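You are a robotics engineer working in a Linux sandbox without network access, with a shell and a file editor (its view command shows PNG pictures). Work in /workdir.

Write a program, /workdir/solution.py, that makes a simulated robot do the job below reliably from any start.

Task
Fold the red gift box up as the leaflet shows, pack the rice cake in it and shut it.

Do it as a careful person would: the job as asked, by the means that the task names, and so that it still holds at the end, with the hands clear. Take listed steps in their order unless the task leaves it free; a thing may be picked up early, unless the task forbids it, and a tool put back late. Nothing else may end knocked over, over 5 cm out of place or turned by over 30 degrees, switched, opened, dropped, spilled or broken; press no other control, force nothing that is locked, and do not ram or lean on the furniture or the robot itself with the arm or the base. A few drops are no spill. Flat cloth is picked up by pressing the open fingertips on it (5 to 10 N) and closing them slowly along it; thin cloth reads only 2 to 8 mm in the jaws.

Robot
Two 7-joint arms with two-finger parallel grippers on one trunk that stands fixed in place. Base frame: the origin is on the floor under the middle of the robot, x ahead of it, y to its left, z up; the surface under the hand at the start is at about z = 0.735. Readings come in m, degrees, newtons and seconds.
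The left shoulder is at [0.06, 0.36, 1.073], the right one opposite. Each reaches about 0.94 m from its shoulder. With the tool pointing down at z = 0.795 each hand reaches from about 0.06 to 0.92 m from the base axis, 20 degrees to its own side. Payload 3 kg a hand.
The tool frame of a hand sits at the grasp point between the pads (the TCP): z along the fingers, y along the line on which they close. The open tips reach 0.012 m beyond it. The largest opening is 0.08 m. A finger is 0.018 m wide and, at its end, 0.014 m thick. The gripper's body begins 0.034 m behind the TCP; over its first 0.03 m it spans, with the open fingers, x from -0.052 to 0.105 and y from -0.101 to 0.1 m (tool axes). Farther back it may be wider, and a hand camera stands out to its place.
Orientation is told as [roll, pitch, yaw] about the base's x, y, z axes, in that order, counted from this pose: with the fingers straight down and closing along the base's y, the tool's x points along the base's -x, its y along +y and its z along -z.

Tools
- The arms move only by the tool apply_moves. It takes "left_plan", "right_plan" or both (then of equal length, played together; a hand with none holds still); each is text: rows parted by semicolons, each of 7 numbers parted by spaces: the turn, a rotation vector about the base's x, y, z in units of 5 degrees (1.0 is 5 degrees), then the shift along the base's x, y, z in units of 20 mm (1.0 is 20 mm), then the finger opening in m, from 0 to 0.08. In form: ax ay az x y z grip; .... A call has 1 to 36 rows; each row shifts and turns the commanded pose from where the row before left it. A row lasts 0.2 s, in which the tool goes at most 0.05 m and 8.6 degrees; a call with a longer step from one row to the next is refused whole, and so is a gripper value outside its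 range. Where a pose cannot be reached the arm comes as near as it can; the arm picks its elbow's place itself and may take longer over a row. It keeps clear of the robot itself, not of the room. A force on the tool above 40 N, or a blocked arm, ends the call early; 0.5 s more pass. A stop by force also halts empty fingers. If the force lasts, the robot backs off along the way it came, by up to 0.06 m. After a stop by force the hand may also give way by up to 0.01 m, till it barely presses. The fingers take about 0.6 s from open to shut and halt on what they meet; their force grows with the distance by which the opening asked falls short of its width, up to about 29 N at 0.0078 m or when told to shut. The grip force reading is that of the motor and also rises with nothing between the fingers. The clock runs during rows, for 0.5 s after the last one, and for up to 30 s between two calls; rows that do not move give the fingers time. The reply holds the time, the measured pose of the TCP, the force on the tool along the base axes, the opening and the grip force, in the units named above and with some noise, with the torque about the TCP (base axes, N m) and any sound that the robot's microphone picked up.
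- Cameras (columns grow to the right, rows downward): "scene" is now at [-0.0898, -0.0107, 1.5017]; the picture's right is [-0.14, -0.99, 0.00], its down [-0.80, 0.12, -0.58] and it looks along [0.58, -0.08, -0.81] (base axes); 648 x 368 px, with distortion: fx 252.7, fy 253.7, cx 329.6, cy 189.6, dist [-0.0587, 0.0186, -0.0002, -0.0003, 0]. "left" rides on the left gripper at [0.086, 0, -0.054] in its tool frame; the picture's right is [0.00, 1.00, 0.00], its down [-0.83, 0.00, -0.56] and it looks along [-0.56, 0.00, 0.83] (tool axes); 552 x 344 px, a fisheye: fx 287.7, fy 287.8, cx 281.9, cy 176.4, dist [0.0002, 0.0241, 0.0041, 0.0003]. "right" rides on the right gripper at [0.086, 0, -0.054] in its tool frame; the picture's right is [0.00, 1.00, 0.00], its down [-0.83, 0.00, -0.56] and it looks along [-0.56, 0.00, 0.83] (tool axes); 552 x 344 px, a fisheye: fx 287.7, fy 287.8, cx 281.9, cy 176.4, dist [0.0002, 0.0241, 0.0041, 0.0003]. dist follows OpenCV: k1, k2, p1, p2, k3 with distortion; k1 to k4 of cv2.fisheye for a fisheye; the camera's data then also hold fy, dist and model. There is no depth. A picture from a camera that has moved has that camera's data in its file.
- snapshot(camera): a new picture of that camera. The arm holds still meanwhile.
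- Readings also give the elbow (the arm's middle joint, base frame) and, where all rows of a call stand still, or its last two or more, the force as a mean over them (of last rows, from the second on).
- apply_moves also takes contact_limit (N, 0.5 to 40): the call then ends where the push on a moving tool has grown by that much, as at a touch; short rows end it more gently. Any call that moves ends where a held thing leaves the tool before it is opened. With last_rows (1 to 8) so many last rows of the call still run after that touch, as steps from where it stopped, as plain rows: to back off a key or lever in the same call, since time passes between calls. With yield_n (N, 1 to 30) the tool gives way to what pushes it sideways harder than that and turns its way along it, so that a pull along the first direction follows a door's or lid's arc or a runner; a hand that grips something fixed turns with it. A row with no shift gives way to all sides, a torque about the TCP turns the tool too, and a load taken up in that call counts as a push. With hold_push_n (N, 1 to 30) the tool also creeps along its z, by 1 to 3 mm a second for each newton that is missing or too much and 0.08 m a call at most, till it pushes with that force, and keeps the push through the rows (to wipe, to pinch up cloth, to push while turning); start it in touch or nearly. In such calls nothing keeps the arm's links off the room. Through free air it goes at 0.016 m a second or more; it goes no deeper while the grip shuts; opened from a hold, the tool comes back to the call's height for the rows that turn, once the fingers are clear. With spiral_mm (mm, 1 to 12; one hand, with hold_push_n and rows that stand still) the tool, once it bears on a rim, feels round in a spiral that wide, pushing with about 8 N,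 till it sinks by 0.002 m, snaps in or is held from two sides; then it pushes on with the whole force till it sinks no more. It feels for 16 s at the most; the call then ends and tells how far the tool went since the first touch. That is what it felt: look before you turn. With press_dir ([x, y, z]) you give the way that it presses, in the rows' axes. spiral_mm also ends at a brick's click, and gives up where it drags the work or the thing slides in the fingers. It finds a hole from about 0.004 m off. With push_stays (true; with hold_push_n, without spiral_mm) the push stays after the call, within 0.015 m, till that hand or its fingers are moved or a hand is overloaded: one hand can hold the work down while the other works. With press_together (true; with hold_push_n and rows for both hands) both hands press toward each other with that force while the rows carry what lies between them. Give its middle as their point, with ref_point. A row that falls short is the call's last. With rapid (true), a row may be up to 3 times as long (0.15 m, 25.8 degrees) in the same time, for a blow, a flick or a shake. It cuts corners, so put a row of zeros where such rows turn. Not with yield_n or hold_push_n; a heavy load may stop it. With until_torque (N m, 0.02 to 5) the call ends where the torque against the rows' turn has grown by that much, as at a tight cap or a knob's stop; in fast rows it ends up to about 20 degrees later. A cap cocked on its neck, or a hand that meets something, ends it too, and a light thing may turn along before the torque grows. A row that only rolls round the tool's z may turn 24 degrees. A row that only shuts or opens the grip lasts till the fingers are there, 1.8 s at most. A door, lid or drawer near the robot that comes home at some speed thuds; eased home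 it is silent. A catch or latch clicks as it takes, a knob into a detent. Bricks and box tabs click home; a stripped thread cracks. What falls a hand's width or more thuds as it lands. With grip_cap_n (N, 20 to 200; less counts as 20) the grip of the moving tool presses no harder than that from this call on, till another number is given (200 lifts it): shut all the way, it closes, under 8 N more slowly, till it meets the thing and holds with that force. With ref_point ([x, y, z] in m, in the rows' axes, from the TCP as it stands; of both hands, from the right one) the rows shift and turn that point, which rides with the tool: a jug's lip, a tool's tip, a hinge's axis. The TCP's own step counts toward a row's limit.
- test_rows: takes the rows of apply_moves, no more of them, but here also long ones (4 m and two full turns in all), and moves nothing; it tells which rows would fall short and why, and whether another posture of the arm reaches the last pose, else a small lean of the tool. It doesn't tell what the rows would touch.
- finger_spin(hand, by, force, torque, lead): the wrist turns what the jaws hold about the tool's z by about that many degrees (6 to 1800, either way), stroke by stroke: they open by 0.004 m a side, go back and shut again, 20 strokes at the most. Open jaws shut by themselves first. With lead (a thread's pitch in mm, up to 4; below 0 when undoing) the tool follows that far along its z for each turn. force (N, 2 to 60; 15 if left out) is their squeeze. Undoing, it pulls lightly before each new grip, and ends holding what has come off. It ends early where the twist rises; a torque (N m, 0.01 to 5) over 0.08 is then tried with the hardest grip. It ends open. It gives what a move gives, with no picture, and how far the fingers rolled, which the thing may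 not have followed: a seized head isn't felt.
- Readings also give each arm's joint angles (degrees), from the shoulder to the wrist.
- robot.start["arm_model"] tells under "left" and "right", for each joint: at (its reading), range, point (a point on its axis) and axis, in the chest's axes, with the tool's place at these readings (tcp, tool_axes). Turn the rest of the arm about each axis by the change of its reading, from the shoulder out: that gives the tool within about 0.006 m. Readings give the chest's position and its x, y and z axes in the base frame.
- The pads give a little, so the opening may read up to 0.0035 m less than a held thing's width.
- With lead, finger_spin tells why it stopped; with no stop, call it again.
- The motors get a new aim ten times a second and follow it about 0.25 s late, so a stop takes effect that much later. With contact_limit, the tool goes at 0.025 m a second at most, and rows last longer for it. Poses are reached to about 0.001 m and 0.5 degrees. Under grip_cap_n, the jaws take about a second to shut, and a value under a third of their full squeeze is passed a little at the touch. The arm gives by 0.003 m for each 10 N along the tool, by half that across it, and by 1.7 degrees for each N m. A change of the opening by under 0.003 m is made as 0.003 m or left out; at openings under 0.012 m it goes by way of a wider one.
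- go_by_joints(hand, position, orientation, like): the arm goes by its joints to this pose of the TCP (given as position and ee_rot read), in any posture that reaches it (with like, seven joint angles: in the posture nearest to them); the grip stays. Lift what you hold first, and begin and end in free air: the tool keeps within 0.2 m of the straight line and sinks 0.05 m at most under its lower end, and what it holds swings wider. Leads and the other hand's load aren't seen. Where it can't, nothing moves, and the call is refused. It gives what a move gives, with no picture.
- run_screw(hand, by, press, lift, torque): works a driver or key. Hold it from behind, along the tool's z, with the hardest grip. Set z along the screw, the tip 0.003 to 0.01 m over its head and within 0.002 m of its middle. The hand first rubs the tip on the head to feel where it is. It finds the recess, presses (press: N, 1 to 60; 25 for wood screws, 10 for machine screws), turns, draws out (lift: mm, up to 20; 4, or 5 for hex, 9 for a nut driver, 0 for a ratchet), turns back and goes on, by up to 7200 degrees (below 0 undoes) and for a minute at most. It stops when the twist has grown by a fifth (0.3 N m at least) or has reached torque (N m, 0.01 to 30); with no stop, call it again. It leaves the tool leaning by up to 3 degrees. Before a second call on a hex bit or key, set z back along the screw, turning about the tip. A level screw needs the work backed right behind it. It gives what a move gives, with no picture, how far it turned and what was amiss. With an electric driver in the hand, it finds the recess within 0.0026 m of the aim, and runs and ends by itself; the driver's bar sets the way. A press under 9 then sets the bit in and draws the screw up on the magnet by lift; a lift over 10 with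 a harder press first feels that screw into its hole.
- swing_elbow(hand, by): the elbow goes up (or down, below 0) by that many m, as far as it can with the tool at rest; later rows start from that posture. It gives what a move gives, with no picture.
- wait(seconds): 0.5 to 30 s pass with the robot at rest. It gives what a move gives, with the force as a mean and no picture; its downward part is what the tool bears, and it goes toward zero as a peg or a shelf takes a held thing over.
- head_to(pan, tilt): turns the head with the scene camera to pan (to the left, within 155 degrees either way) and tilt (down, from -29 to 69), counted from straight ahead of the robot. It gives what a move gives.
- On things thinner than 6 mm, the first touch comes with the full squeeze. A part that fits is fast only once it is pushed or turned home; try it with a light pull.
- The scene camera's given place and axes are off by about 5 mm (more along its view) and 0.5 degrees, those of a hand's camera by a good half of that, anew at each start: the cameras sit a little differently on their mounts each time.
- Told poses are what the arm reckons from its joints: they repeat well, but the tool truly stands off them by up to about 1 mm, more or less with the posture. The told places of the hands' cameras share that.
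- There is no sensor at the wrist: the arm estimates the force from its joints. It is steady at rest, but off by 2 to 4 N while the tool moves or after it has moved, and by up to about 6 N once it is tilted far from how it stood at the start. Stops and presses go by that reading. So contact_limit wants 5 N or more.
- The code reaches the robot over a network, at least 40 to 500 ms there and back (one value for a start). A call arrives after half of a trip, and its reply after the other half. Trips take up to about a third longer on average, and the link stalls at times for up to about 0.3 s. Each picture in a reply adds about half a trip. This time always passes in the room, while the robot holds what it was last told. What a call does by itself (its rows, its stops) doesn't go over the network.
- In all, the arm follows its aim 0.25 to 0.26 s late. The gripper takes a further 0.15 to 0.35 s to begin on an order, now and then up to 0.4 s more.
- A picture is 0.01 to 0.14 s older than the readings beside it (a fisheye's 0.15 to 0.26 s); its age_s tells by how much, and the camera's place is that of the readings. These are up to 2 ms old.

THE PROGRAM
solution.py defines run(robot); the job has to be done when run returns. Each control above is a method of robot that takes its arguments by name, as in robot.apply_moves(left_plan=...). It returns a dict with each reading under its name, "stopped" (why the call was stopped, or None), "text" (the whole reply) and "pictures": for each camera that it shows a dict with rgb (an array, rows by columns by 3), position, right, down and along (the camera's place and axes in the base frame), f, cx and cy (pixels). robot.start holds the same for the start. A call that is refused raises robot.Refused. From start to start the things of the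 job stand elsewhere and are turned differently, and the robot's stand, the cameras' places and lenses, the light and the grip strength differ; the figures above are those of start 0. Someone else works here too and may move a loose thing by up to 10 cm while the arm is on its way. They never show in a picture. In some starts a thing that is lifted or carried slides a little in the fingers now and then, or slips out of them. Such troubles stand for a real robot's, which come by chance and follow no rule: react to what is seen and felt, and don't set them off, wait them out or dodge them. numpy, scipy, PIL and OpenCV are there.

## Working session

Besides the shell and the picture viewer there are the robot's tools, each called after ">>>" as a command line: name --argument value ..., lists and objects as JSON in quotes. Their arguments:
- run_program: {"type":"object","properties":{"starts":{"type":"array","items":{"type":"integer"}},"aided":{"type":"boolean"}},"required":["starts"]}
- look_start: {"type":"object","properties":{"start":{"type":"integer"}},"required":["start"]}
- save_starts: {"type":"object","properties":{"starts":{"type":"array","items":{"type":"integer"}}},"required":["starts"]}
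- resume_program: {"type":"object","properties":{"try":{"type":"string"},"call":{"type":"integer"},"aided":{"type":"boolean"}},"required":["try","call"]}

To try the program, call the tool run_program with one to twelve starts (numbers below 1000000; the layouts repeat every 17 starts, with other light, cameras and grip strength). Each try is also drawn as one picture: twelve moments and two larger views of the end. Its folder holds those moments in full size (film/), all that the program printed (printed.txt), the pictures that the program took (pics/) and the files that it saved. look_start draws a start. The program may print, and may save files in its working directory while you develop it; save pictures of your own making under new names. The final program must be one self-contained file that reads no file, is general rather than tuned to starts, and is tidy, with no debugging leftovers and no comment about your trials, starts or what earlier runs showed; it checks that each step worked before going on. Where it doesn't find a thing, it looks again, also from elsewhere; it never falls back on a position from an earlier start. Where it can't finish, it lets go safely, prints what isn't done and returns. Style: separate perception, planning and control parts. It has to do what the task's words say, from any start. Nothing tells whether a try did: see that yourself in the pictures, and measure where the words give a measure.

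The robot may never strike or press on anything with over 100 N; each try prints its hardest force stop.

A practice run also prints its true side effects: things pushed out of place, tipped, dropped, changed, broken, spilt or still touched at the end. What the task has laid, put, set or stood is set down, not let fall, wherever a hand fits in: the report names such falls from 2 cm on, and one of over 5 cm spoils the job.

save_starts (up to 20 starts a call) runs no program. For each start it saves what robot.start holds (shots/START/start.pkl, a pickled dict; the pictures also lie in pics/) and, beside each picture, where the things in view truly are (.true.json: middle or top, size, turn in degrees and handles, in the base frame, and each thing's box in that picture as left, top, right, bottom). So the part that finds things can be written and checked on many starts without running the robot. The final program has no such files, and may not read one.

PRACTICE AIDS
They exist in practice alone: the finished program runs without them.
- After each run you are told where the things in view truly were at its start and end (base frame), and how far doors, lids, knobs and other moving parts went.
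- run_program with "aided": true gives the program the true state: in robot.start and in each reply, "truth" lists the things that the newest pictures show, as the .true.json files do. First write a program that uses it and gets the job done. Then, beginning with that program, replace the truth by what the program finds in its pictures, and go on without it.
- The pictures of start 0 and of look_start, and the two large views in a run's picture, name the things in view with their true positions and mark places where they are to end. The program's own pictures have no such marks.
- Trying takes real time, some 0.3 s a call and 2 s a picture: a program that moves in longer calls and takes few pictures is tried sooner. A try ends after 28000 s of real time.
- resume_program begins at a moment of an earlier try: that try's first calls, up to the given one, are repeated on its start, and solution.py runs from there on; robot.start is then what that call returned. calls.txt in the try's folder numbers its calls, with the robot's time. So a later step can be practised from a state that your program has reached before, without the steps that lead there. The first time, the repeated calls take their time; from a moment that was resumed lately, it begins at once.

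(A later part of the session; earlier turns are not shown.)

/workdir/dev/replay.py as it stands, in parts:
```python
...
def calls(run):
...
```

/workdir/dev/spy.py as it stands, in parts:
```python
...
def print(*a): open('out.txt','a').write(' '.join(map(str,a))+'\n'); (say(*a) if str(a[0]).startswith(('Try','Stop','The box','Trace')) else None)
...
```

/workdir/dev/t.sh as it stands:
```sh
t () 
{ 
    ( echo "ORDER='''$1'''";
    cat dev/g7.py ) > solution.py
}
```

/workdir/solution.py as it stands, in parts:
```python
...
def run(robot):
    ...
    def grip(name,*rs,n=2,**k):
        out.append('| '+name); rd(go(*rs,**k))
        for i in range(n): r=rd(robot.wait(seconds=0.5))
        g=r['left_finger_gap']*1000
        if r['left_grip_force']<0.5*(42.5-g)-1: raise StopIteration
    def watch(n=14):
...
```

```bash
cd /workdir; for d in runs/0{3[89],4,5,6}*; do if grep -q "^ORDER" $d/solution.py 2>/dev/null; then echo "== $d"; awk '/^ORDER/{p=1} /^import/{p=0} p' $d/solution.py | cut -c1-260; grep -h "^X" $d/printed.txt | cut -c1-420; fi; done 2>/dev/null | head -150; ls runs | wc -l; ls runs | tr '\n' ' ' | cut -c1-3000
```

```text
== runs/048_start14
ORDER='80 mov 54 ramp2 35.5'.split()
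X | 80 33.4/10.6!@20.6 33.4/10.7@21.7 33.4/10.1@23.4 | mov 33.6/8.6!@27.1 33.6/8.9@28.3 33.6/8.9@30.0 | 54 35.0/2.5!@33.3 31.7/3.7@34.5 34.4/2.2@36.2
== runs/049_start14
ORDER='''[('air',[72,(72,6)],dn(46)),('air',[72],[46]),('38.4',[72,(72,6)],dn(38.4)),('ramp',[(72,6)],dn(62,52,43,38.6,34.2)),('mov',[72,(72,6)],dn(34.2))]'''
X | air 72.0/0.0@18.7 46.0/0.1@20.1 46.0 46.0 46.0 46.0 46.0 46.0/0.1@22.7 | air 72.0/0.0@24.2 46.0/0.0@25.7 46.0 46.0 46.0 46.0 46.0 46.0/0.0@28.4 | 38.4 72.0/0.0@30.2 36.9/2.3!@31.5 36.9 37.7 37.6 37.6 37.6 37.6/4.9@34.0 | ramp 71.6/0.2@35.7 35.5/9.6@37.4 35.4 35.3 35.3 35.3 35.3 35.3/9.2@40.0 | mov 72.4/0.1@42.2 34.8/11.5@43.6 34.8 32.2 29.0 34.2 34.5 34.4/1.3@46.5
== runs/050_start14
ORDER='''[('ramp',U,dn(62,52,43,38.6,34.2))]*3+[('slow',U,dn(60,48,44.5,41,37.6,34.2))]*2+[('two',U,dn(58,44,34.2))]*2'''
X | ramp 35.5/9.3@20.4 35.5/8.9@21.6 35.5/9.2@23.3 | ramp 35.7/8.4@26.9 35.7/8.4@28.1 35.7/8.3@29.7 | ramp 35.5/10.2@33.7 35.3/9.0@34.9 35.3/8.5@36.6 | slow 35.0/1.7!@41.4 28.1/14.6@42.6 34.6/0.1@44.3
== runs/051_start116
ORDER='''[('ramp',U,dn(62,52,43,38.6,34.2))]*3+[('slow',U,dn(60,48,44.5,41,37.6,34.2))]*2+[('two',U,dn(58,44,34.2))]*2'''
X | ramp 34.6/9.5@21.0 34.8/3.1@22.4 34.6/2.2@24.3
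== runs/052_start116
ORDER='''[('back',[48,(48,6)],dn(31,34.2,34.2))]*3+[('44',[72,45],[34.2])]*2'''
X | back 35.5/5.9@21.5 35.0/4.7@22.9 35.0/4.4@24.8 | back 32.8/24.5@28.4 34.7/3.0@29.8 34.7/2.4@31.7
== runs/055_start219
ORDER="[([g],[34.2]) for g in (65.5,68,62.5,77,75,80,58,56,53,50,47)]"
X | [65.5]>[34.2] 29.1/15.9! 30.3/18.9 | [68]>[34.2] 34.5/3.1 34.3/2.3
== runs/056_start219
ORDER='''for s in (1,-1,1,-1):
    go(row(72,y=10*s)); grip("off",34.2); go(72)'''
X | off 34.7/10.2 34.5/2.5 34.3/2.4
== runs/057_start219
ORDER='''for g in (42,41,40,39.3,38.6,38,37.3,36.6,36,35):
    grip(str(g),g); go(60)'''
X | 42 40.6/3.1! 40.5/3.0 40.5/2.8 | 41 41.1/2.3 41.1/2.0 41.1/2.2 | 40 38.9/3.5! 39.3/4.0 39.3/4.0 | 39.3 33.7/13.9! 38.9/1.8 38.8/1.2 | 38.6 32.6/13.0! 38.6/1.6 38.8/0.9 | 38 38.2/1.9 38.2/1.0 38.2/1.8 | 37.3 31.8/14.6! 36.9/2.1 36.7/1.6
== runs/059_start210
ORDER='''for g in (42,41,40.5,40,39.3,38.6,38,37.3,36.6,36,35):
    grip(str(g),g); go(60)'''
X | 42 36.0/8.7! 42.4/0.5 42.4/2.0 | 41 39.6/3.0! 39.6/2.9 39.6/2.9 | 40.5 39.6/2.5! 39.6/3.0 39.6/2.3 | 40 40.8/2.5 40.4/1.9 40.4/2.0 | 39.3 38.0/4.2! 38.0/4.4 38.0/4.4 | 38.6 38.0/4.5! 38.0/4.8 37.6/4.5 | 38 39.2/3.5 39.2/3.6 39.2/3.4 | 37.3 36.4/6.9! 36.4/7.3 36.4/7.5 | 36.6 37.2/4.9 37.2/5.0 37.2/4.8 | 36 35.2/21.1 37.2/2.5 36.0/3.0 | 35 31.2/14.6! 35.2/2.2 35.2/0.5
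== runs/060_start210
ORDER='''for g in (42,41.5,41,42,40.5,41,34.2,34.2):
    t=go(row(80,z=5))["time_s"]; out.append("\\n%g"%g); out.append("dt%.1f"%(rd(go(row(g,z=-5)))["time_s"]-t)); watch(); go(80)'''
X 
131
002_start1 003_start1 004_start1 005_start2 006_start2 007_start2 008_start2 009_start1 010_start1 011_start1 012_start1 013_start1 014_start16 015_start16 016_start16 017_start16 018_start1 019_start1 020_start1 021_start1 022_start1 023_start1 024_start1 025_start1 026_start1 027_start0 027_start2 027_start7 028_start1 028_start16 028_start2 028_start6 029_start16 030_start0 030_start1 030_start16 030_start2 030_start6 031_start0 032_start12 032_start16 032_start5 032_start8 033_start16 034_start12 034_start16 034_start5 034_start8 035_start1 035_start10 035_start16 035_start3 035_start5 035_start8 036_start0 036_start10 036_start11 036_start12 036_start13 036_start14 036_start15 036_start2 036_start4 036_start6 036_start7 036_start9 037_start0 037_start14 037_start4 038_start14 039_start14 040_start14 041_start10 041_start14 041_start31 041_start4 041_start48 042_start14 043_start14 044_start14 045_start14 046_start102 046_start103 046_start105 046_start106 046_start107 046_start109 046_start110 046_start112 046_start114 046_start116 046_start117 046_start118 047_start103 047_start116 047_start14 047_start31 048_start14 049_start14 050_start14 051_start116 052_start116 053_start204 053_start206 053_start207 053_start209 053_start210 053_start211 053_start213 053_start214 053_start215 053_start217 053_start218 053_start219 054_start105 054_start116 054_start14 054_start209 054_start210 054_start211 054_start214 054_start217 054_start219 055_start219 056_start219 057_start219 058_start116 058_start214 058_start219 059_start210 060_start210 
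```

```bash
cd /workdir; grep -l "finger_spin" runs/*/solution.py dev/*.py; for r in 037_start14 038_start14 039_start14 040_start14 041_start10 041_start14 041_start31 041_start4 041_start48 042_start14 043_start14 044_start14 045_start14 047_start103 047_start116 047_start14 047_start31 058_start116 058_start214 058_start219 060_start210; do echo "== $r"; head -c 700 runs/$r/printed.txt; done 2>/dev/null | cut -c1-330
```

```text
runs/045_start14/solution.py
== 037_start14
== 038_start14
X (72, 34.2, 200) 33.6/9.8! 33.6/9.9 33.6/10.2 | 28.9/16.9! 34.2/2.2 34.2/2.0 | 33.4/2.1! 33.6/2.0 33.6/1.9 | 34.4/0.0! 34.8/1.6 34.8/0.5 | 33.1/2.7! 33.1/2.3 33.1/2.4 | 33.4/2.4! 33.4/2.0 33.3/1.5 |
== 039_start14
X 31.4/33.2 32.3/9.8 32.1/1.5 (72, 32, 200)| 31.2/2.9! 31.2/3.1 31.2/3.1 (72, 32, 200)| 26.8/18.0! 32.3/2.7 32.3/2.2 (72, 32, 200)| 32.5/2.2! 32.5/1.4 32.5/1.8 (72, 33, 200)| 26.8/14.1! 33.1/1.6 33.1/1.0 (72, 33, 200)|
== 040_start14
X 34.8/9.8 35.0/2.4 34.8/1.9 (60, 34.5, 20)| 28.7/15.0! 33.8/0.9 34.4/1.2 (60, 34.5, 20)|
== 041_start10
X 39.4/2.6[-3,5,t0] 39.4/3.1[-4,10,t16] 39.3/2.5[-3,12,t14] | 38.1/1.9![-2,5,t0] 38.1/1.6[-3,11,t15] 37.1/0.6[-2,25,t0] | 35.6/4.4[-3,5,t0] 35.6/4.1[-3,6,t0] |
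== 041_start14
X 38.8/3.0[-3,5,t0] 39.0/3.2[-4,9,t15] 38.8/3.2[-3,11,t14] | 35.9/7.9![-3,5,t1] 35.9/8.0[-4,5,t1] 35.9/7.8[-4,5,t1] | 34.4/2.0![-2,5,t1] 34.4/2.2[-2,13,t12] |
== 041_start31
X 39.1/5.1[-4,5,t0] 39.1/4.2[-4,8,t16] 38.0/0.1![-11,29,t0] | 38.3/5.0[-3,1,t1] 38.3/5.2[-3,3,t10] 38.3/4.9[-3,3,t10] | 36.5/9.0[-3,5,t1] 36.5/9.1[-4,5,t1] |
== 041_start4
X 38.9/3.7[-3,5,t0] 38.9/3.3[-3,11,t16] 38.1/0.0![83,35,t0] | 38.1/4.3[-3,5,t0] 38.1/4.1[-3,7,t9] 38.1/4.0[-3,7,t9] | 35.9/7.9[-3,5,t0] 35.9/8.0[-3,5,t0] |
== 041_start48
X 38.9/3.5[-3,4,t0] 38.9/3.3[-3,9,t16] 38.9/4.1[-4,9,t16] | 38.1/4.4[-3,5,t0] 38.1/4.7[-3,9,t14] 38.1/3.7[-3,10,t16] | 36.1/7.8[-4,5,t0] 36.1/8.2[-3,6,t0] |
== 042_start14
X 30.6/14.4! 36.9/2.1 36.9/1.4 (72, 36.7, 200)| 35.7/2.1! 35.7/2.2 35.7/2.2 (72, 36.7, 200)| 35.2/2.6! 35.0/3.0 35.0/2.2 (66, 36.7, 200)| 35.3/2.7! 35.3/2.4 35.3/2.5 (60, 36.7, 200)| 36.7/1.6! 36.7/1.3 36.7/1.7 (72, 36.7, 200)| 36.1/1.8 36.1/1.8 36.1/2.0 (66, 36, 200)| 30.2/14.9! 36.1/0.8 36.1/1.6 (72, 36, 200)|
== 043_start14
X 35.9/7.9 35.3/8.7 35.3/9.1 | 33.8/9.9! 33.8/9.3 33.8/9.7 | 35.3/5.5 35.2/6.0 35.2/5.4 |
== 044_start14
X 80.0/0.1@16.8 34.4/8.3!@18.9 34.4/8.1@20.2 | 80.0/0.1@23.2 35.0/6.0@24.9 35.0/6.6@26.2 | 79.6/0.0@29.3 35.2/2.1!@31.6 35.3/11.4@32.9 | 80.0/0.1@36.1 33.4/3.2@37.6 33.3/2.9@38.9 | 80.0/0.1@41.9 34.0/3.6!@43.5 33.8/2.2@44.9 | 80.0/0.1@48.1 33.4/2.9!@49.6 33.3/2.2@50.9 | 80.0/0.1@53.9 34.6/2.2!@56.2 34.6/1.6@57.5 |
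== 045_start14
X 45.2/0.0@21.5 z0.7718 yaw-131 ['fingers rolled: -30.0', 'strokes: 1'] 45.2/0.1@22.8 z0.7718 yaw-131 45.2/0.2@24.9 z0.7718 yaw-131 | 39.0/0.0@36.1 z0.7734 yaw-31 ['fingers rolled: -100.0', 'strokes: 2'] 39.0/0.1@37.4 z0.7733 yaw-31 39.0/0.0@39.6 z0.7733 yaw-31 |
== 047_start103
== 047_start116
== 047_start14
== 047_start31
== 058_start116
X | 42 35.5/10.2! 41.8/27.3 42.1/1.6 | 41 34.7/10.3! 35.9/13.1 41.3/1.9 | 40.5 34.2/10.6! 40.7/1.2 39.8/4.9 | 40 39.2/2.7! 39.1/1.8 39.1/1.6 | 34.2 29.8/15.1! 34.7/1.8 34.7/2.2 | 34.2 32.6/3.8! 32.5/3.9 32.5/4.1
== 058_start214
X | 42 41.3/2.2! 41.3/1.9 41.3/1.6 | 41 34.3/12.7! 40.9/1.1 40.9/0.5 | 40.5 39.5/1.7! 39.5/1.8 39.5/1.6 | 40 39.9/1.3! 40.3/2.1 39.9/1.5 | 34.2 33.9/9.6! 33.9/9.3 33.9/8.9 | 34.2 33.9/9.7! 33.9/9.4 33.9/9.3
== 058_start219
X | 42 41.5/2.1! 41.5/2.1 41.5/1.7 | 41 41.1/2.0 41.1/1.7 41.1/1.9 | 40.5 41.0/2.2 40.8/2.9 40.8/2.3 | 40 34.2/13.4! 39.4/1.9 40.3/1.3 | 34.2 29.4/16.6! 34.3/2.5 34.5/2.1 | 34.2 33.7/2.8! 33.7/3.1 33.7/3.1
== 060_start210
X 
42 36.0/9.4! dt1.4 37.5 37.4 37.2 40.0 42.1 42.1 42.2 42.3 42.5 42.6 42.5 42.4 42.4 42.4 (1.4s) 42.4/1.5 
41.5 41.2/2.4 dt1.3 41.3 41.0 40.9 40.8 40.8 40.8 40.8 40.8 40.8 40.8 40.8 40.8 40.8 40.8 (1.4s) 40.8/1.7 
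41 41.6/2.0 dt1.3 41.3 41.2 41.2 41.2 41.2 41.2 41.2 41.2 41.2 41.2 41.2 41.2 41.2 41.2 (1.3s) 41.2/1.7 
42 40.8/2.3! dt1.3 41.1 41.0 40.9 40.9 40.8 40.8 40.8 40.8 40.8 40.8 40.8 40.8 40.8 40.8 (1.3s) 40.8/2.1 
40.5 39.2/3.3! dt1.5 39.4 39.3 39.2 39.2 39.2 39.2 39.2 39.2 39.2 39.2 39.2 39.2 39.2 39.2 (1.3s) 39.2/3.2 
41 41.6/2.3 dt1.3 41.6 41.5 41.5 41.6 41.5 41.6 41.6 41.6 41.6 41.6 41.6 41.6 41.5 41.6 (1.3s) 41.6/2.1 
34.2 35.6/10.5 dt1.3 36.2 35.9 35.7 35.6 35.5 35.5 35.4 35.5
```

```bash
cd /workdir; for f in x2 x6 x7 x8; do echo "== $f"; head -c 1500 dev/$f.py; done; python3 dev/x6.py 2>&1 | head -50
```

```text
== x2
import json,glob,sys,numpy as np
for run in sorted(sum([glob.glob('/workdir/runs/'+p) for p in sys.argv[1:]],[])):
    try: L=[json.loads(l) for l in open(run+'/log.jsonl')]
    except Exception: continue
    print(run.split('/')[-1]); prev=None; cake=None; show=0; R={}
    for r in L:
        for t in r.get('truth',[]):
            if t['name']=='rice cake': cake=t
        old=dict(R); R.update(r)
        a=r.get('args',{}); p=a.get('left_plan')
        if not p or not cake: continue
        rows=np.array([[float(x) for x in w.split()] for w in p.split(';')]); g=rows[:,6]*1000
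        near=np.linalg.norm(np.array(R['left_position'])-cake['centre'])<0.04
        if near and R['left_finger_gap']<0.046:
            seq=[]; 
            for x,m in zip(g,np.abs(rows[:,:6]).sum(1)>1e-3):
                k='%.1f%s'%(x,'m'*int(m))
                if seq and seq[-1][0]==k: seq[-1][1]+=1
                else: seq.append([k,1])
            print('  ',r['n'],'t%.1f-%.1f'%(old.get('time_s',0),R['time_s']),'from %.1f'%(old.get('left_finger_gap',0)*1000),' '.join('%sx%d'%tuple(s) for s in seq),'->%.1f/%.1f'%(R['left_finger_gap']*1000,R['left_grip_force']),'F',R['left_force'],'dz%.0f'%((R['left_position'][2]-cake['centre'][2])*1000),'cz%.0f t%d'%(cake['centre'][2]*1000,cake['tilt']),{k:v for k,v in a.items() if 'plan' not in k} or '',(R['stopped'] or '')[:60])
== x6
import json,glob,sys,numpy as np
for run in sorted(sum([glob.glob('/workdir/runs/'+p) for p in sys.argv[1:]],[])):
    try: L=[json.loads(l) for l in open(run+'/log.jsonl')]
    except Exception: continue
    R={}; plain=[]; grips=[]; gmax=[]; cake=None; first=None
    for r in L:
        for t in r.get('truth',[]):
            if t['name']=='rice cake': cake=t
        old=dict(R); R.update(r)
        a=r.get('args',{})
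        for h in ('left','right'):
            p=a.get(h+'_plan')
            if not p: continue
            rows=np.array([[float(x) for x in w.split()] for w in p.split(';')]); g=rows[:,6]*1000
            if g[-1]==0 and 1.5<R[h+'_finger_gap']*1000<5 and h=='left': gmax.append(R[h+'_grip_force'])
            if h=='left' and abs(g[0]-34.2)<.01 and first is None: first=(R['left_finger_gap']*1000,R['left_grip_force'],bool(R['stopped']),R['time_s']-old['time_s'])
    print(run.split('/')[-1],'gmax %.1f'%np.median(gmax or [0]),first and '%.1f/%.1f %s dt %.1f'%first, first and 'k %.1f'%(first[1]/(first[0]-34.2)))
== x7
import json,glob,sys,numpy as np
for run in sorted(sum([glob.glob('/workdir/runs/'+p) for p in sys.argv[1:]],[])):
    try: L=[json.loads(l) for l in open(run+'/log.jsonl')]
    except Exception: continue
    R={}; o=[]
    for r in L:
        R.update(r); a=r.get('args',{})
        for h in ('left','right'):
            p=a.get(h+'_plan')
            if not p: continue
            g=np.array([float(w.split()[6]) for w in p.split(';')])*1000
            if 1<g[-1]<9: o.append('%s%.1f>%.1f/%.0f%s'%(h[0],g[-1],R[h+'_finger_gap']*1000,R[h+'_grip_force'],'!'*bool(R['stopped'])))
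    print(run.split('/')[-1],*o[:9])
== x8
import json,glob,sys,numpy as np
rows=[]
for run in sorted(sum([glob.glob('/workdir/runs/'+p) for p in sys.argv[1:]],[])):
    try: L=[json.loads(l) for l in open(run+'/log.jsonl')]
    except Exception: continue
    o=[]; over=0; n=0
    for h in ('left','right'):
        G=np.array([r[h+'_finger_gap']*1000 for r in L if h+'_finger_gap' in r]); F=np.array([r[h+'_grip_force'] for r in L if h+'_finger_gap' in r])
        U=np.unique(G.round(1)); q=np.arange(.15,.9,.0005); sc=np.abs(np.exp(2j*np.pi*U[:,None]/q).mean(0)); sc[np.abs(q-.1*np.round(q/.1))<0]=0
        k=sc.argmax(); ask=None; E=[]; FF=[]; GM=[]
        for r in L:
            p=r.get('args',{}).get(h+'_plan')
            if p and r['call']=='apply_moves':
                ask=float(p.split()[-1])*1000
                if ask>20 and not r['stopped'] and abs(ask-34.2)>.1: E.append(r[h+'_finger_gap']*1000-ask); FF.append(r[h+'_grip_force'])
                if ask==0 and 1.5<r[h+'_finger_gap']*1000<5: GM.append(r[h+'_grip_force'])
        E=np.array(E); e=E[np.abs(E)<1.5]
        o.append('q%.2f(%.1f) e%+.2f±%.2f min%.1f f%.1f gm%.0f'%(q[k],sc[k],np.median(e),e.std(),E.min(),np.mean(np.minimum(FF,1)),np.median(GM or [0])))
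    s=int(run.split('start')[1]); print('%3d%s'%(s,'*' if s in(14,116,214,217,219) else ' '),' | '.join(o))
```

```bash
cd /workdir; python3 dev/x6.py '036*' '046*' '053*' > /tmp/x6.txt; python3 - <<'E'
import re,glob,numpy as np
for l in open('/tmp/x6.txt'):
    run=l.split()[0]
    C=[x.split() for x in open('/workdir/runs/%s/calls.txt'%run)]
    t=np.array([float(c[1]) for c in C]); k=[c[3] for c in C]
    d=[t[i]-t[i-1] for i in range(1,len(C)) if k[i]=='snapshot' and k[i-1]=='snapshot']
    s=int(run.split('start')[1])
    print(l.strip(),'snap %.2f'%np.mean(d),'*' if s in (14,116,214,217,219) else '')
E
cat runs/041_start14/solution.py | tail -32; cat runs/045_start14/solution.py | tail -16
```

```text
036_start0 gmax 0.0 36.4/7.1 False dt 3.8 k 3.2 snap 0.41 
036_start10 gmax 19.9 36.1/7.3 False dt 4.2 k 3.8 snap 0.54 
036_start11 gmax 35.2 36.6/8.9 False dt 4.3 k 3.7 snap 0.57 
036_start12 gmax 40.1 35.7/7.3 False dt 3.1 k 4.9 snap 0.19 
036_start13 gmax 38.9 36.2/7.8 False dt 3.0 k 3.9 snap 0.20 
036_start14 gmax 38.2 28.9/16.9 True dt 2.7 k -3.2 snap 0.30 *
036_start15 gmax 0.0 None None snap 0.13 
036_start2 gmax 40.9 35.6/9.2 False dt 4.2 k 6.6 snap 0.54 
036_start4 gmax 42.9 35.9/8.2 False dt 3.9 k 4.8 snap 0.37 
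036_start6 gmax 30.7 36.1/6.6 False dt 2.8 k 3.5 snap 0.12 
036_start7 gmax 0.0 36.1/9.4 False dt 2.6 k 4.9 snap 0.09 
036_start9 gmax 28.9 35.5/7.8 False dt 4.1 k 6.0 snap 0.26 
046_start102 gmax 44.3 35.6/7.9 False dt 3.9 k 5.6 snap 0.45 
046_start103 gmax 42.2 36.1/7.8 False dt 2.8 k 4.1 snap 0.12 
046_start105 gmax 39.9 35.8/8.0 False dt 4.6 k 5.0 snap 0.65 
046_start106 gmax 20.8 36.2/7.9 False dt 2.7 k 4.0 snap 0.13 
046_start107 gmax 34.1 None None snap 0.20 
046_start109 gmax 28.9 35.8/8.5 False dt 3.1 k 5.3 snap 0.22 
046_start110 gmax 25.8 36.7/8.7 False dt 4.5 k 3.5 snap 0.58 
046_start112 gmax 21.6 36.0/7.2 False dt 3.1 k 4.0 snap 0.23 
046_start114 gmax 25.7 35.8/7.6 False dt 3.2 k 4.8 snap 0.25 
046_start116 gmax 30.0 29.8/15.5 True dt 4.1 k -3.5 snap 0.68 *
046_start117 gmax 27.0 36.3/9.4 False dt 4.0 k 4.5 snap 0.47 
046_start118 gmax 34.9 35.9/6.9 False dt 3.5 k 4.1 snap 0.31 
053_start204 gmax 21.8 36.1/7.1 False dt 4.0 k 3.7 snap 0.35 
053_start206 gmax 22.9 36.0/6.2 False dt 3.2 k 3.4 snap 0.19 
053_start207 gmax 0.0 None None snap 0.43 
053_start209 gmax 35.0 35.9/8.7 False dt 2.7 k 5.1 snap 0.14 
053_start210 gmax 24.5 36.0/7.9 False dt 2.6 k 4.4 snap 0.13 
053_start211 gmax 25.1 36.7/7.3 False dt 4.4 k 2.9 snap 0.54 
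053_start213 gmax 40.8 36.0/7.4 False dt 3.2 k 4.1 snap 0.23 
053_start214 gmax 0.0 34.3/0.0 True dt 3.9 k 0.0 snap 0.55 *
053_start215 gmax 30.0 36.2/6.7 False dt 3.2 k 3.4 snap 0.26 
053_start217 gmax 42.4 33.4/10.5 True dt 1.8 k -13.1 snap 0.13 *
053_start218 gmax 29.3 36.0/9.1 False dt 3.0 k 5.1 snap 0.19 
053_start219 gmax 34.4 29.2/15.0 True dt 4.1 k -3.0 snap 0.50 *
    return t if helped else b
def cake_report(what,c,limit,extra):
    dump('looks.jsonl',{'n':SPY.n,'what':what,'mounts':JOB.eyes.mounts,'got':c,**extra})
    if 'rice cake' not in SPY.things: print('   ',what,SPY.n,c and (c.centre,round(c.yaw))); return c
    t=SPY.cake(); e=c and np.r_[c.centre-t.centre,(c.yaw-t.yaw+90)%180-90]; helped=ASSIST and SPY.fresh('rice cake') and (not c or np.abs(e).max()>limit)
    print('   ',what,SPY.n,t.centre,'t%d'%SPY.things['rice cake']['tilt'],'err',e,'ASSIST'*bool(helped)); return t if helped else c
def find_cake(views,board,near,radius): return cake_report('cake',guarded(find_cake0,views,board,near,radius),8,{'board':board,'near':near,'radius':radius})
def find_held_cake(views,jaws): return cake_report('held',guarded(held0,views,jaws),6,{'jaws':jaws})
def cake_is_inside(box,views):
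    r=guarded(inside0,box,views); dump('looks.jsonl',{'n':SPY.n,'what':'inside','guess':box,'mounts':JOB.eyes.mounts,'got':bool(r)})
    if 'rice cake' not in SPY.things: print('    inside',r); return r
    p=SPY.box().frame.from_base(SPY.cake().centre); t=abs(p[0])<30 and abs(p[1])<30 and p[2]<32
    print('    inside',r,p,'ASSIST'*bool(ASSIST and t!=r)); return t if ASSIST else r
def calibrate(s,blank,views):
    b=calibrate0(s,blank,views); print('    calibrate',SPY.n,b and (berr(b,SPY.box()) if SPY.things else b.frame.origin),*[m*[1,1,1,570,570,570] for m in s.mounts.values()]); return b
Eyes.calibrate=calibrate
init0=Job.__init__
def init(s,robot):
    global JOB; JOB=s; init0(s,robot)
    if RESUME:
        s.box=Box(Frame(*RESUME['box'][0]),RESUME['box'][1]); s.board=Frame(*RESUME['board']); s.cake=Cake(np.array(RESUME['cake'][0]),*RESUME['cake'][1:])
        s.eyes.mounts={k:np.array(v) for k,v in RESUME['mounts'].items()}; s.arms.aim={h:Pose(np.array(p),np.array(R),g) for h,(p,R,g) in RESUME['aim'].items()}
Job.__init__=init
def staged(i,name,f):
    def w(s):
        if RESUME and i<RESUME['stage'] or i>UNTIL: return
        dump('state.jsonl',{'n':SPY.n,'stage':i,'box':s.box,'board':s.board,'cake':s.cake,'mounts':s.eyes.mounts,'aim':s.arms.aim}); f(s)
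    return w
for i_,n_ in enumerate(STAGES): setattr(Job,n_,staged(i_,n_,getattr(Job,n_)))
run0=run
def run(robot):
    global SPY; SPY=Spy(robot); guarded(run0,SPY)
def run(robot):
    out=[]
    def rd(r): out.append('%.1f/%.1f%s@%.1f z%.4f yaw%.0f'%(r['left_finger_gap']*1000,r['left_grip_force'],'!' if r['stopped'] else '',r['time_s'],r['left_position'][2],r['left_ee_rot'][2]))
    def go(g,t=0,**k): return robot.apply_moves(left_plan='0 0 0 0 0 0 %g'%(g/1000),**k)
    for by in (-30,-100):
        go(60); r=robot.finger_spin(hand='left',by=by,force=7,lead=-1); rd(r); out.append(str([l for l in r['text'].split('\n') if not l.startswith(('left_','right_','chest','head','time','left j','right j'))])); rd(robot.wait(seconds=0.6)); rd(robot.wait(seconds=1.5)); out.append('|')
    go(72); print('X',' '.join(out))
```

```bash
cd /workdir; python3 dev/x2.py '041*' '053_start21[479]' '036_start14' '046_start116' '053_start210' | cut -c1-210; grep -n "def pick_test" -A28 runs/041_start14/solution.py | head -50; ls dev/*.py | tr '\n' ' '
```

```text
036_start14
   142 t275.7-278.4 from 72.0 34.2x4 34.2mx2 ->28.9/16.9 F [-2.2, 1.7, 0.1] dz5 cz765 t1  stopped in row 3 (left hand): the held thing left the tool; 
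   143 t278.4-280.3 from 28.9 34.2mx3 34.2x1 34.2mx2 ->34.2/0.1 F [-0.5, -0.2, -0.9] dz25 cz765 t4  
   158 t293.1-295.6 from 71.6 34.2x4 34.2mx2 ->28.3/15.1 F [0.6, 0.7, 0.9] dz4 cz765 t0  stopped in row 2 (left hand): the held thing left the tool; 
   159 t295.6-297.7 from 28.3 34.2mx3 34.2x2 34.2mx2 ->34.4/1.9 F [0.1, -0.3, -2.7] dz10 cz777 t13  
   174 t310.4-313.0 from 71.6 34.2x4 34.2mx2 ->33.8/1.6 F [-0.6, 0.8, 0.3] dz4 cz765 t0  stopped in row 3 (left hand): the held thing left the tool; 
   175 t313.0-314.9 from 33.8 34.2mx3 34.2x1 34.2mx2 ->33.8/1.4 F [-0.9, 0.8, -4.1] dz10 cz778 t13  
041_start10
   5 t11.1-12.9 from 72.0 38.4x3 ->39.4/2.6 F [0.4, -0.2, 1.5] dz5 cz765 t0  
   6 t12.9-14.4 from 39.4 38.4mx2 ->39.4/3.1 F [0.8, -0.6, -2.2] dz10 cz780 t16  
   7 t14.4-19.2 from 39.4 38.4mx10 38.4x10 ->39.3/2.5 F [1.3, -0.5, -2.5] dz12 cz779 t14  
   11 t24.0-26.0 from 72.4 37.0x3 ->33.5/12.4 F [-0.1, -0.6, -0.5] dz5 cz765 t0  stopped in row 3 (left hand): the held thing left the tool; 
   12 t26.0-27.4 from 33.5 37.0mx3 ->38.1/1.9 F [2.2, -0.7, 0.1] dz5 cz765 t0  
   13 t27.4-28.7 from 38.1 37.0mx2 ->38.1/1.6 F [1.3, 0.9, -1.2] dz11 cz779 t15  
   14 t28.7-33.6 from 38.1 37.0mx10 37.0x10 ->37.1/0.6 F [0.7, -1.1, 0.1] dz25 cz765 t0  
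   15 t33.6-34.9 from 37.1 37.0mx2 72.0x1 ->38.0/1.8 F [0.2, -1.9, 2.8] dz23 cz764 t0  stopped in row 3 (left hand): the force on the tool passed i
   19 t40.0-42.5 from 71.9 34.2x3 ->35.6/4.4 F [-0.3, 1.1, 1.0] dz5 cz765 t0  
   20 t42.5-43.8 from 35.6 34.2mx2 ->35.6/4.1 F [0.3, -0.4, -3.1] dz6 cz784 t0  
041_start14
   5 t13.8-15.7 from 72.0 38.4x3 ->38.8/3.0 F [-0.8, -0.4, -0.2] dz5 cz765 t0  
   6 t15.7-16.9 from 38.8 38.4mx2 ->39.0/3.2 F [-0.5, -0.7, -3.4] dz9 cz780 t15  
   7 t16.9-21.6 from 39.0 38.4mx10 38.4x10 ->38.8/3.2 F [0.3, -1.0, -1.9] dz11 cz778 t14  
   11 t25.8-27.2 from 71.8 37.0x3 ->35.9/7.8 F [-1.1, -0.2, 1.2] dz5 cz765 t1  stopped in row 2 (left hand): the held thing left the tool; 
   12 t27.2-28.8 from 35.9 37.0mx3 37.0x1 ->35.9/7.9 F [-0.7, -0.1, 0.8] dz5 cz765 t1  
   13 t28.8-29.9 from 35.9 37.0mx2 ->35.9/8.0 F [-0.2, -0.1, -3.3] dz5 cz784 t1  
   14 t29.9-34.7 from 35.9 37.0mx10 37.0x10 ->35.9/7.8 F [-0.6, -0.3, -3.2] dz5 cz784 t1  
   18 t38.8-40.5 from 72.0 34.2x3 ->29.3/17.0 F [-1.2, -0.7, 1.1] dz5 cz765 t1  stopped in row 3 (left hand): the held thing left the tool; 
   19 t40.5-42.4 from 29.3 34.2mx3 ->34.4/2.0 F [-1.1, 0.0, -0.5] dz5 cz765 t1  
   20 t42.4-43.5 from 34.4 34.2mx2 ->34.4/2.2 F [0.9, -0.2, -2.4] dz13 cz777 t12  
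041_start31
   5 t12.6-14.5 from 72.0 38.4x3 ->39.1/5.1 F [1.7, 1.1, 0.6] dz4 cz765 t0  
   6 t14.5-15.7 from 39.1 38.4mx2 ->39.1/4.2 F [0.7, 0.9, -2.2] dz8 cz781 t16  
   12 t26.7-28.5 from 72.2 37.0x3 ->38.3/5.0 F [1.4, 1.1, -0.9] dz1 cz760 t1  
   13 t28.5-29.8 from 38.3 37.0mx2 ->38.3/5.2 F [0.9, 1.0, -2.2] dz3 cz778 t10  
   14 t29.8-34.7 from 38.3 37.0mx10 37.0x10 ->38.3/4.9 F [1.0, 1.4, -2.3] dz3 cz778 t10  
   18 t39.4-41.2 from 72.5 34.2x3 ->36.5/9.0 F [1.1, 1.0, 0.8] dz5 cz760 t1  
   19 t41.2-42.5 from 36.5 34.2mx2 ->36.5/9.1 F [1.5, 1.2, -2.5] dz5 cz780 t1  
041_start4
   5 t10.3-12.1 from 72.1 38.4x3 ->38.9/3.7 F [2.6, 2.0, -0.8] dz5 cz765 t0  
   6 t12.1-13.3 from 38.9 38.4mx2 ->38.9/3.3 F [2.7, 0.7, -2.8] dz10 cz780 t16  
   12 t27.4-29.2 from 72.1 37.0x3 ->38.1/4.3 F [1.9, 1.6, -1.3] dz5 cz756 t0  
   13 t29.2-30.3 from 38.1 37.0mx2 ->38.1/4.1 F [2.5, -0.9, -3.9] dz7 cz774 t9  
   14 t30.3-35.2 from 38.1 37.0mx10 37.0x10 ->38.1/4.0 F [3.2, -0.7, -2.0] dz7 cz774 t9  
   18 t39.4-41.4 from 72.1 34.2x3 ->35.9/7.9 F [0.0, 0.0, 0.2] dz5 cz756 t0  
   19 t41.4-42.5 from 35.9 34.2mx2 ->35.9/8.0 F [2.3, 1.8, -3.9] dz5 cz775 t0  
041_start48
   5 t13.0-14.6 from 72.0 38.4x3 ->38.9/3.5 F [-0.3, 1.1, 0.3] dz4 cz765 t0  
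   6 t14.6-15.7 from 38.9 38.4mx2 ->38.9/3.3 F [-0.3, 0.4, -3.4] dz9 cz781 t16  
   7 t15.7-20.3 from 38.9 38.4mx10 38.4x10 ->38.9/4.1 F [-0.7, 1.3, -2.2] dz9 cz780 t16  
   11 t24.2-25.8 from 72.0 37.0x3 ->38.1/4.4 F [0.7, 0.1, -0.1] dz5 cz765 t0  
   12 t25.8-26.9 from 38.1 37.0mx2 ->38.1/4.7 F [-0.2, 0.2, -2.9] dz9 cz781 t14  
   13 t26.9-31.5 from 38.1 37.0mx10 37.0x10 ->38.1/3.7 F [-1.1, -0.1, -2.1] dz10 cz780 t16  
   17 t35.4-37.1 from 72.0 34.2x3 ->36.1/7.8 F [-0.7, 0.7, -0.8] dz5 cz765 t0  
   18 t37.1-38.1 from 36.1 34.2mx2 ->36.1/8.2 F [0.6, -0.4, -3.4] dz6 cz785 t0  
046_start116
   150 t326.2-330.3 from 72.0 34.2x4 34.2mx2 ->29.8/15.5 F [-0.3, 0.3, 0.8] dz5 cz765 t1  stopped in row 4 (left hand): the held thing left the tool; 
   151 t330.3-332.8 from 29.8 34.2mx5 ->33.2/0.7 F [-0.3, 1.3, 0.6] dz26 cz765 t0  
   166 t348.5-353.4 from 71.8 34.2x4 34.2mx2 ->34.6/2.0 F [0.3, -0.2, -2.3] dz9 cz779 t15  
   167 t353.4-355.5 from 34.6 34.2mx9 60.0x1 60.0mx5 ->33.8/0.0 F [-1.0, 1.0, -0.8] dz31 cz765 t0  stopped in row 7 (left hand): the held thing left the tool; 
   182 t370.7-374.4 from 71.8 34.2x4 34.2mx2 ->29.3/13.8 F [0.1, -0.1, 0.6] dz3 cz765 t0  stopped in row 3 (left hand): the held thing left the tool; 
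   183 t374.4-376.5 from 29.3 34.2mx3 34.2x1 34.2mx2 ->34.1/2.6 F [0.7, 0.4, -2.4] dz6 cz781 t8  
   204 t400.3-404.0 from 72.4 34.2x4 34.2mx2 ->32.9/4.0 F [-0.4, 0.7, -0.3] dz6 cz765 t1  stopped in row 2 (left hand): the held thing left the tool; 
   205 t404.0-406.4 from 32.9 34.2mx3 34.2x2 34.2mx2 ->32.8/3.6 F [0.8, 0.5, -3.0] dz6 cz784 t1  
   206 t406.4-411.6 from 32.8 34.2mx21 ->32.9/3.8 F [1.7, 0.3, -0.8] dz6 cz867 t14  
053_start210
   146 t251.2-253.8 from 72.0 34.2x4 34.2mx2 ->36.0/7.9 F [0.4, 1.1, -4.9] dz6 cz785 t0  
   147 t253.8-258.1 from 36.0 34.2mx18 ->36.0/7.7 F [2.3, 1.6, -3.3] dz6 cz868 t13  
053_start214
   28 t40.0-43.9 from 72.1 34.2x4 34.2mx2 ->34.3/0.0 F [-1.0, -0.8, 1.4] dz5 cz765 t0  stopped in row 4 (left hand): the held thing left the tool; 
   29 t43.9-45.7 from 34.3 34.2mx5 ->33.9/0.7 F [-0.4, 0.3, -1.4] dz24 cz765 t0  
   44 t60.8-64.1 from 72.1 34.2x4 34.2mx2 ->28.7/16.0 F [-1.7, 0.9, 0.7] dz3 cz765 t0  stopped in row 3 (left hand): the held thing left the tool; 
   45 t64.1-66.7 from 28.7 34.2mx3 34.2x1 34.2mx2 ->34.7/0.4 F [-1.1, 2.8, 1.1] dz24 cz764 t0  
   46 t66.7-69.2 from 34.7 34.2mx9 60.0x1 60.0mx5 ->34.3/0.2 F [-1.0, 1.5, 0.4] dz26 cz765 t0  stopped in row 9 (left hand): the force on the tool passed i
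   61 t83.2-86.6 from 72.4 34.2x4 34.2mx2 ->33.6/2.0 F [-0.7, 0.5, 0.1] dz2 cz765 t0  stopped in row 2 (left hand): the held thing left the tool; 
   62 t86.6-88.8 from 33.6 34.2mx3 34.2x2 34.2mx2 ->33.6/2.5 F [-0.2, 0.5, -2.6] dz7 cz780 t16  
053_start217
   151 t262.7-264.5 from 72.0 34.2x4 34.2mx2 ->33.4/10.5 F [-1.3, -1.1, -1.2] dz5 cz765 t0  stopped in row 2 (left hand): the held thing left the tool; 
   152 t264.5-266.5 from 33.4 34.2mx3 34.2x2 34.2mx2 ->33.4/9.9 F [-1.0, -0.9, -2.6] dz6 cz784 t0  
   153 t266.5-270.3 from 33.4 34.2mx16 ->33.4/9.9 F [-1.6, 0.2, -2.5] dz6 cz867 t14  
053_start219
   158 t323.9-328.0 from 72.1 34.2x4 34.2mx2 ->29.2/15.0 F [0.2, 0.8, -2.9] dz6 cz783 t2  stopped in row 6 (left hand): the held thing left the tool; 
   159 t328.0-329.4 from 29.2 34.2mx3 ->34.7/0.1 F [0.6, 2.4, 1.7] dz27 cz764 t0  
   174 t343.9-347.3 from 71.6 34.2x4 34.2mx2 ->29.2/15.0 F [0.2, 0.9, 1.3] dz4 cz765 t1  stopped in row 2 (left hand): the held thing left the tool; 
   175 t347.3-349.6 from 29.2 34.2mx3 34.2x2 34.2mx2 ->34.5/1.7 F [0.0, 1.1, -2.0] dz12 cz777 t13  
   190 t364.1-367.3 from 72.1 34.2x4 34.2mx2 ->29.1/14.9 F [-1.1, 0.9, -0.7] dz4 cz765 t1  stopped in row 3 (left hand): the held thing left the tool; 
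   191 t367.3-369.3 from 29.1 34.2mx3 34.2x1 34.2mx2 ->34.5/1.5 F [-1.3, 0.7, -1.7] dz12 cz777 t13  
dev/a_control_old2.py dev/a_control_old3.py dev/a_control_old4.py dev/build.py dev/c_plan_old.py dev/c_plan_old2.py dev/c_plan_old3.py dev/c_plan_old4.py dev/c_plan_old5.py dev/data.py dev/e10.py dev/e11.py dev/e12.py dev/e13.py dev/e14.py dev/e15.py dev/e2.py dev/e3.py dev/e4.py dev/e5.py dev/e6.py dev/e7.py dev/e8.py dev/e9.py dev/ed.py dev/g1.py dev/g2.py dev/g3.py dev/g4.py dev/g5.py dev/g6.py dev/g7.py dev/g8.py dev/go.py dev/job.py dev/k1.py dev/k2.py dev/kin.py dev/kin2.py dev/kinrobot.py dev/l7.py dev/lg.py dev/lg2.py dev/lg3.py dev/lib.py dev/lt.py dev/model.py dev/mont.py dev/o1.py dev/o2.py dev/off.py dev/p1.py dev/p2.py dev/pic.py dev/r1.py dev/r10.py dev/r11.py dev/r12.py dev/r13.py dev/r2.py dev/r3.py dev/r4.py dev/r5.py dev/r6.py dev/r7.py dev/r8.py dev/r9.py dev/reach.py dev/real.py dev/rect.py dev/replay.py dev/s1.py dev/spy.py dev/st.py dev/sw1.py dev/sync.py dev/t1.py dev/t2.py dev/t3.py dev/t4.py dev/v1.py dev/v2.py dev/v3.py dev/v4.py dev/v5.py dev/v6.py dev/v7.py dev/v8.py dev/v9.py dev/w1.py dev/w2.py dev/w3.py dev/w4.py dev/w5.py dev/w6.py dev/wrap.py dev/x.py dev/x1.py dev/x10.py dev/x11.py dev/x2.py dev/x3.py dev/x4.py dev/x5.py dev/x6.py dev/x7.py dev/x8.py dev/x9.py dev/y.py dev/zone.py 
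```

```bash
cd /workdir; . dev/t.sh; t 'for g in (45,45,44,47,47,50,50):
    go(g,g); grip(str(g),34.2); go(72)'
```

```text
(no output)
```

>>> resume_program --try "054_start219" --call 4 --aided true

```text
start 219: the program ran to its end; ended at 19 s after 5 calls; force stops 0; side effects: gift roll broken; picture: runs/061_start219/film.png
truly, at the start (base frame, m): red gift box middle [0.364, -0.133, 0.745], turned -88.0 degrees; rice cake middle [0.507, 0.112, 0.765], turned 130.0 degrees; red gift box inside top [0.368, -0.132, 0.747], turned -88.0 degrees; red gift box right lid wing middle [0.517, -0.236, 0.745], turned to 0.0 degrees (shut 90.0, open 0.0); red gift box right back ear middle [0.442, -0.245, 0.745], turned to 0.0 degrees (shut 90.0, open 0.0); red gift box lid middle [0.514, -0.128, 0.745], turned to -0.0 degrees (shut 90.0, open 0.0); gift box leaflet middle [0.727, -0.121, 0.877], turned -88.0 degrees; red gift box right wall top middle [0.369, -0.293, 0.745], turned to -0.0 degrees (shut 90.0, open 0.0); red gift box right inner wall middle [0.37, -0.325, 0.745], turned to -0.0 degrees (shut 90.0, open 0.0); red gift box right outer wall middle [0.368, -0.261, 0.745], turned to 0.0 degrees (shut 90.0, open 0.0); red gift box tuck flap middle [0.585, -0.126, 0.745], turned to -0.0 degrees (shut 90.0, open 0.0); gift box work board middle [0.549, -0.127, 0.739], turned -88.0 degrees; red gift box back wall middle [0.44, -0.13, 0.745], turned to -0.0 degrees (shut 90.0, open 0.0); red gift box right front ear middle [0.293, -0.25, 0.745], turned to -0.0 degrees (shut 90.0, open 0.0); red gift box left lid wing middle [0.51, -0.02, 0.745], turned to 0.0 degrees (shut 90.0, open 0.0); red gift box front wall middle [0.288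, -0.135, 0.745], turned to 0.0 degrees (shut 90.0, open 0.0)
truly, at the end (base frame, m): red gift box middle [0.364, -0.133, 0.745], turned -88.0 degrees; rice cake middle [0.507, 0.112, 0.765], turned 130.0 degrees; red gift box inside top [0.368, -0.132, 0.747], turned -88.0 degrees; red gift box left lid wing middle [0.51, -0.02, 0.745], turned to 0.0 degrees (shut 90.0, open 0.0); red gift box left back ear middle [0.434, -0.015, 0.745], turned to 0.0 degrees (shut 90.0, open 0.0); red gift box left inner wall middle [0.358, 0.06, 0.745], turned to -0.0 degrees (shut 90.0, open 0.0); red gift box left wall top middle [0.359, 0.028, 0.745], turned to -0.0 degrees (shut 90.0, open 0.0); red gift box left outer wall middle [0.36, -0.005, 0.745], turned to 0.0 degrees (shut 90.0, open 0.0); red gift box lid middle [0.514, -0.128, 0.745], turned to -0.0 degrees (shut 90.0, open 0.0); gift box work board middle [0.549, -0.127, 0.739], turned -88.0 degrees; red gift box tuck flap middle [0.585, -0.126, 0.745], turned to -0.0 degrees (shut 90.0, open 0.0); red gift box back wall middle [0.44, -0.13, 0.745], turned to -0.0 degrees (shut 90.0, open 0.0); red gift box left front ear middle [0.286, -0.02, 0.745], turned to -0.0 degrees (shut 90.0, open 0.0); red gift box right lid wing middle [0.517, -0.236, 0.745], turned to 0.0 degrees (shut 90.0, open 0.0); red gift box right back ear middle [0.442, -0.245, 0.745], turned to 0.0 degrees (shut 90.0, open 0.0); gift box leaflet middle [0.727, -0.121, 0.877], turned -88.0 degrees
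truly, parts that move: red gift box right lid wing turns from 90 (shut) to 0 (open) degrees: 0 at the start, 0 to 0 on the way, 0 at the end; red gift box right back ear turns from 90 (shut) to 0 (open) degrees: 0 at the start, 0 to 0 on the way, 0 at the end; red gift box lid turns from 90 (shut) to 0 (open) degrees: -0 at the start, -0 to -0 on the way, -0 at the end; red gift box right wall top turns from 90 (shut) to 0 (open) degrees: -0 at the start, -0 to -0 on the way, -0 at the end; red gift box right inner wall turns from 90 (shut) to 0 (open) degrees: -0 at the start, -0 to -0 on the way, -0 at the end; red gift box right outer wall turns from 90 (shut) to 0 (open) degrees: 0 at the start, 0 to 0 on the way, 0 at the end; red gift box tuck flap turns from 90 (shut) to 0 (open) degrees: -0 at the start, -0 to -0 on the way, -0 at the end; red gift box back wall turns from 90 (shut) to 0 (open) degrees: -0 at the start, -0 to -0 on the way, -0 at the end
X | 45 31.5/22.4! 34.8/5.6 35.0/1.6
```

```bash
cd /workdir; . dev/t.sh; t 'for g in (31,31,31):
    grip(str(g),g,n=3); go(72)'; sed -i 's/<0.5\*(42.5-g)-1: raise/<0.4*(42.5-g)-1: raise/' solution.py
```

```text
(no output)
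```

>>> resume_program --try "054_start219" --call 4 --aided true

```text
start 219: the program ran to its end; ended at 19 s after 5 calls; force stops 0; side effects: gift roll broken; picture: runs/062_start219/film.png
truly, at the start (base frame, m): red gift box middle [0.364, -0.133, 0.745], turned -88.0 degrees; rice cake middle [0.507, 0.112, 0.765], turned 130.0 degrees; red gift box inside top [0.368, -0.132, 0.747], turned -88.0 degrees; red gift box right lid wing middle [0.517, -0.236, 0.745], turned to 0.0 degrees (shut 90.0, open 0.0); red gift box right back ear middle [0.442, -0.245, 0.745], turned to 0.0 degrees (shut 90.0, open 0.0); red gift box lid middle [0.514, -0.128, 0.745], turned to -0.0 degrees (shut 90.0, open 0.0); gift box leaflet middle [0.727, -0.121, 0.877], turned -88.0 degrees; red gift box right wall top middle [0.369, -0.293, 0.745], turned to -0.0 degrees (shut 90.0, open 0.0); red gift box right inner wall middle [0.37, -0.325, 0.745], turned to -0.0 degrees (shut 90.0, open 0.0); red gift box right outer wall middle [0.368, -0.261, 0.745], turned to 0.0 degrees (shut 90.0, open 0.0); red gift box tuck flap middle [0.585, -0.126, 0.745], turned to -0.0 degrees (shut 90.0, open 0.0); gift box work board middle [0.549, -0.127, 0.739], turned -88.0 degrees; red gift box back wall middle [0.44, -0.13, 0.745], turned to -0.0 degrees (shut 90.0, open 0.0); red gift box right front ear middle [0.293, -0.25, 0.745], turned to -0.0 degrees (shut 90.0, open 0.0); red gift box left lid wing middle [0.51, -0.02, 0.745], turned to 0.0 degrees (shut 90.0, open 0.0); red gift box front wall middle [0.288, -0.135, 0.745], turned to 0.0 degrees (shut 90.0, open 0.0)
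truly, at the end (base frame, m): red gift box middle [0.364, -0.133, 0.745], turned -88.0 degrees; rice cake middle [0.507, 0.112, 0.765], turned 130.0 degrees; red gift box inside top [0.368, -0.132, 0.747], turned -88.0 degrees; red gift box left lid wing middle [0.51, -0.02, 0.745], turned to 0.0 degrees (shut 90.0, open 0.0); red gift box left back ear middle [0.434, -0.015, 0.745], turned to 0.0 degrees (shut 90.0, open 0.0); red gift box left inner wall middle [0.358, 0.06, 0.745], turned to -0.0 degrees (shut 90.0, open 0.0); red gift box left wall top middle [0.359, 0.028, 0.745], turned to -0.0 degrees (shut 90.0, open 0.0); red gift box left outer wall middle [0.36, -0.005, 0.745], turned to 0.0 degrees (shut 90.0, open 0.0); red gift box lid middle [0.514, -0.128, 0.745], turned to -0.0 degrees (shut 90.0, open 0.0); gift box work board middle [0.549, -0.127, 0.739], turned -88.0 degrees; red gift box tuck flap middle [0.585, -0.126, 0.745], turned to -0.0 degrees (shut 90.0, open 0.0); red gift box back wall middle [0.44, -0.13, 0.745], turned to -0.0 degrees (shut 90.0, open 0.0); red gift box left front ear middle [0.286, -0.02, 0.745], turned to -0.0 degrees (shut 90.0, open 0.0); red gift box right lid wing middle [0.517, -0.236, 0.745], turned to 0.0 degrees (shut 90.0, open 0.0); red gift box right back ear middle [0.442, -0.245, 0.745], turned to 0.0 degrees (shut 90.0, open 0.0); gift box leaflet middle [0.727, -0.121, 0.877], turned -88.0 degrees
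truly, parts that move: red gift box right lid wing turns from 90 (shut) to 0 (open) degrees: 0 at the start, 0 to 0 on the way, 0 at the end; red gift box right back ear turns from 90 (shut) to 0 (open) degrees: 0 at the start, 0 to 0 on the way, 0 at the end; red gift box lid turns from 90 (shut) to 0 (open) degrees: -0 at the start, -0 to -0 on the way, -0 at the end; red gift box right wall top turns from 90 (shut) to 0 (open) degrees: -0 at the start, -0 to -0 on the way, -0 at the end; red gift box right inner wall turns from 90 (shut) to 0 (open) degrees: -0 at the start, -0 to -0 on the way, -0 at the end; red gift box right outer wall turns from 90 (shut) to 0 (open) degrees: 0 at the start, 0 to 0 on the way, 0 at the end; red gift box tuck flap turns from 90 (shut) to 0 (open) degrees: -0 at the start, -0 to -0 on the way, -0 at the end; red gift box back wall turns from 90 (shut) to 0 (open) degrees: -0 at the start, -0 to -0 on the way, -0 at the end
X | 31 29.6/3.1! 31.5/2.7 31.5/2.9 31.5/2.4
```

```bash
cd /workdir; . dev/t.sh; t 'for d in (0.1,0.1,0.6,0.6):
    out.append("| %g"%d); r=rd(go(*[row(34.2+d*(i%2),z=0.5*(i>4)*(1 if i<15 else -1)) for i in range(25)],72)); out.append(str(r["stopped"])[:30])
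    if r["stopped"]: break'
```

```text
(no output)
```

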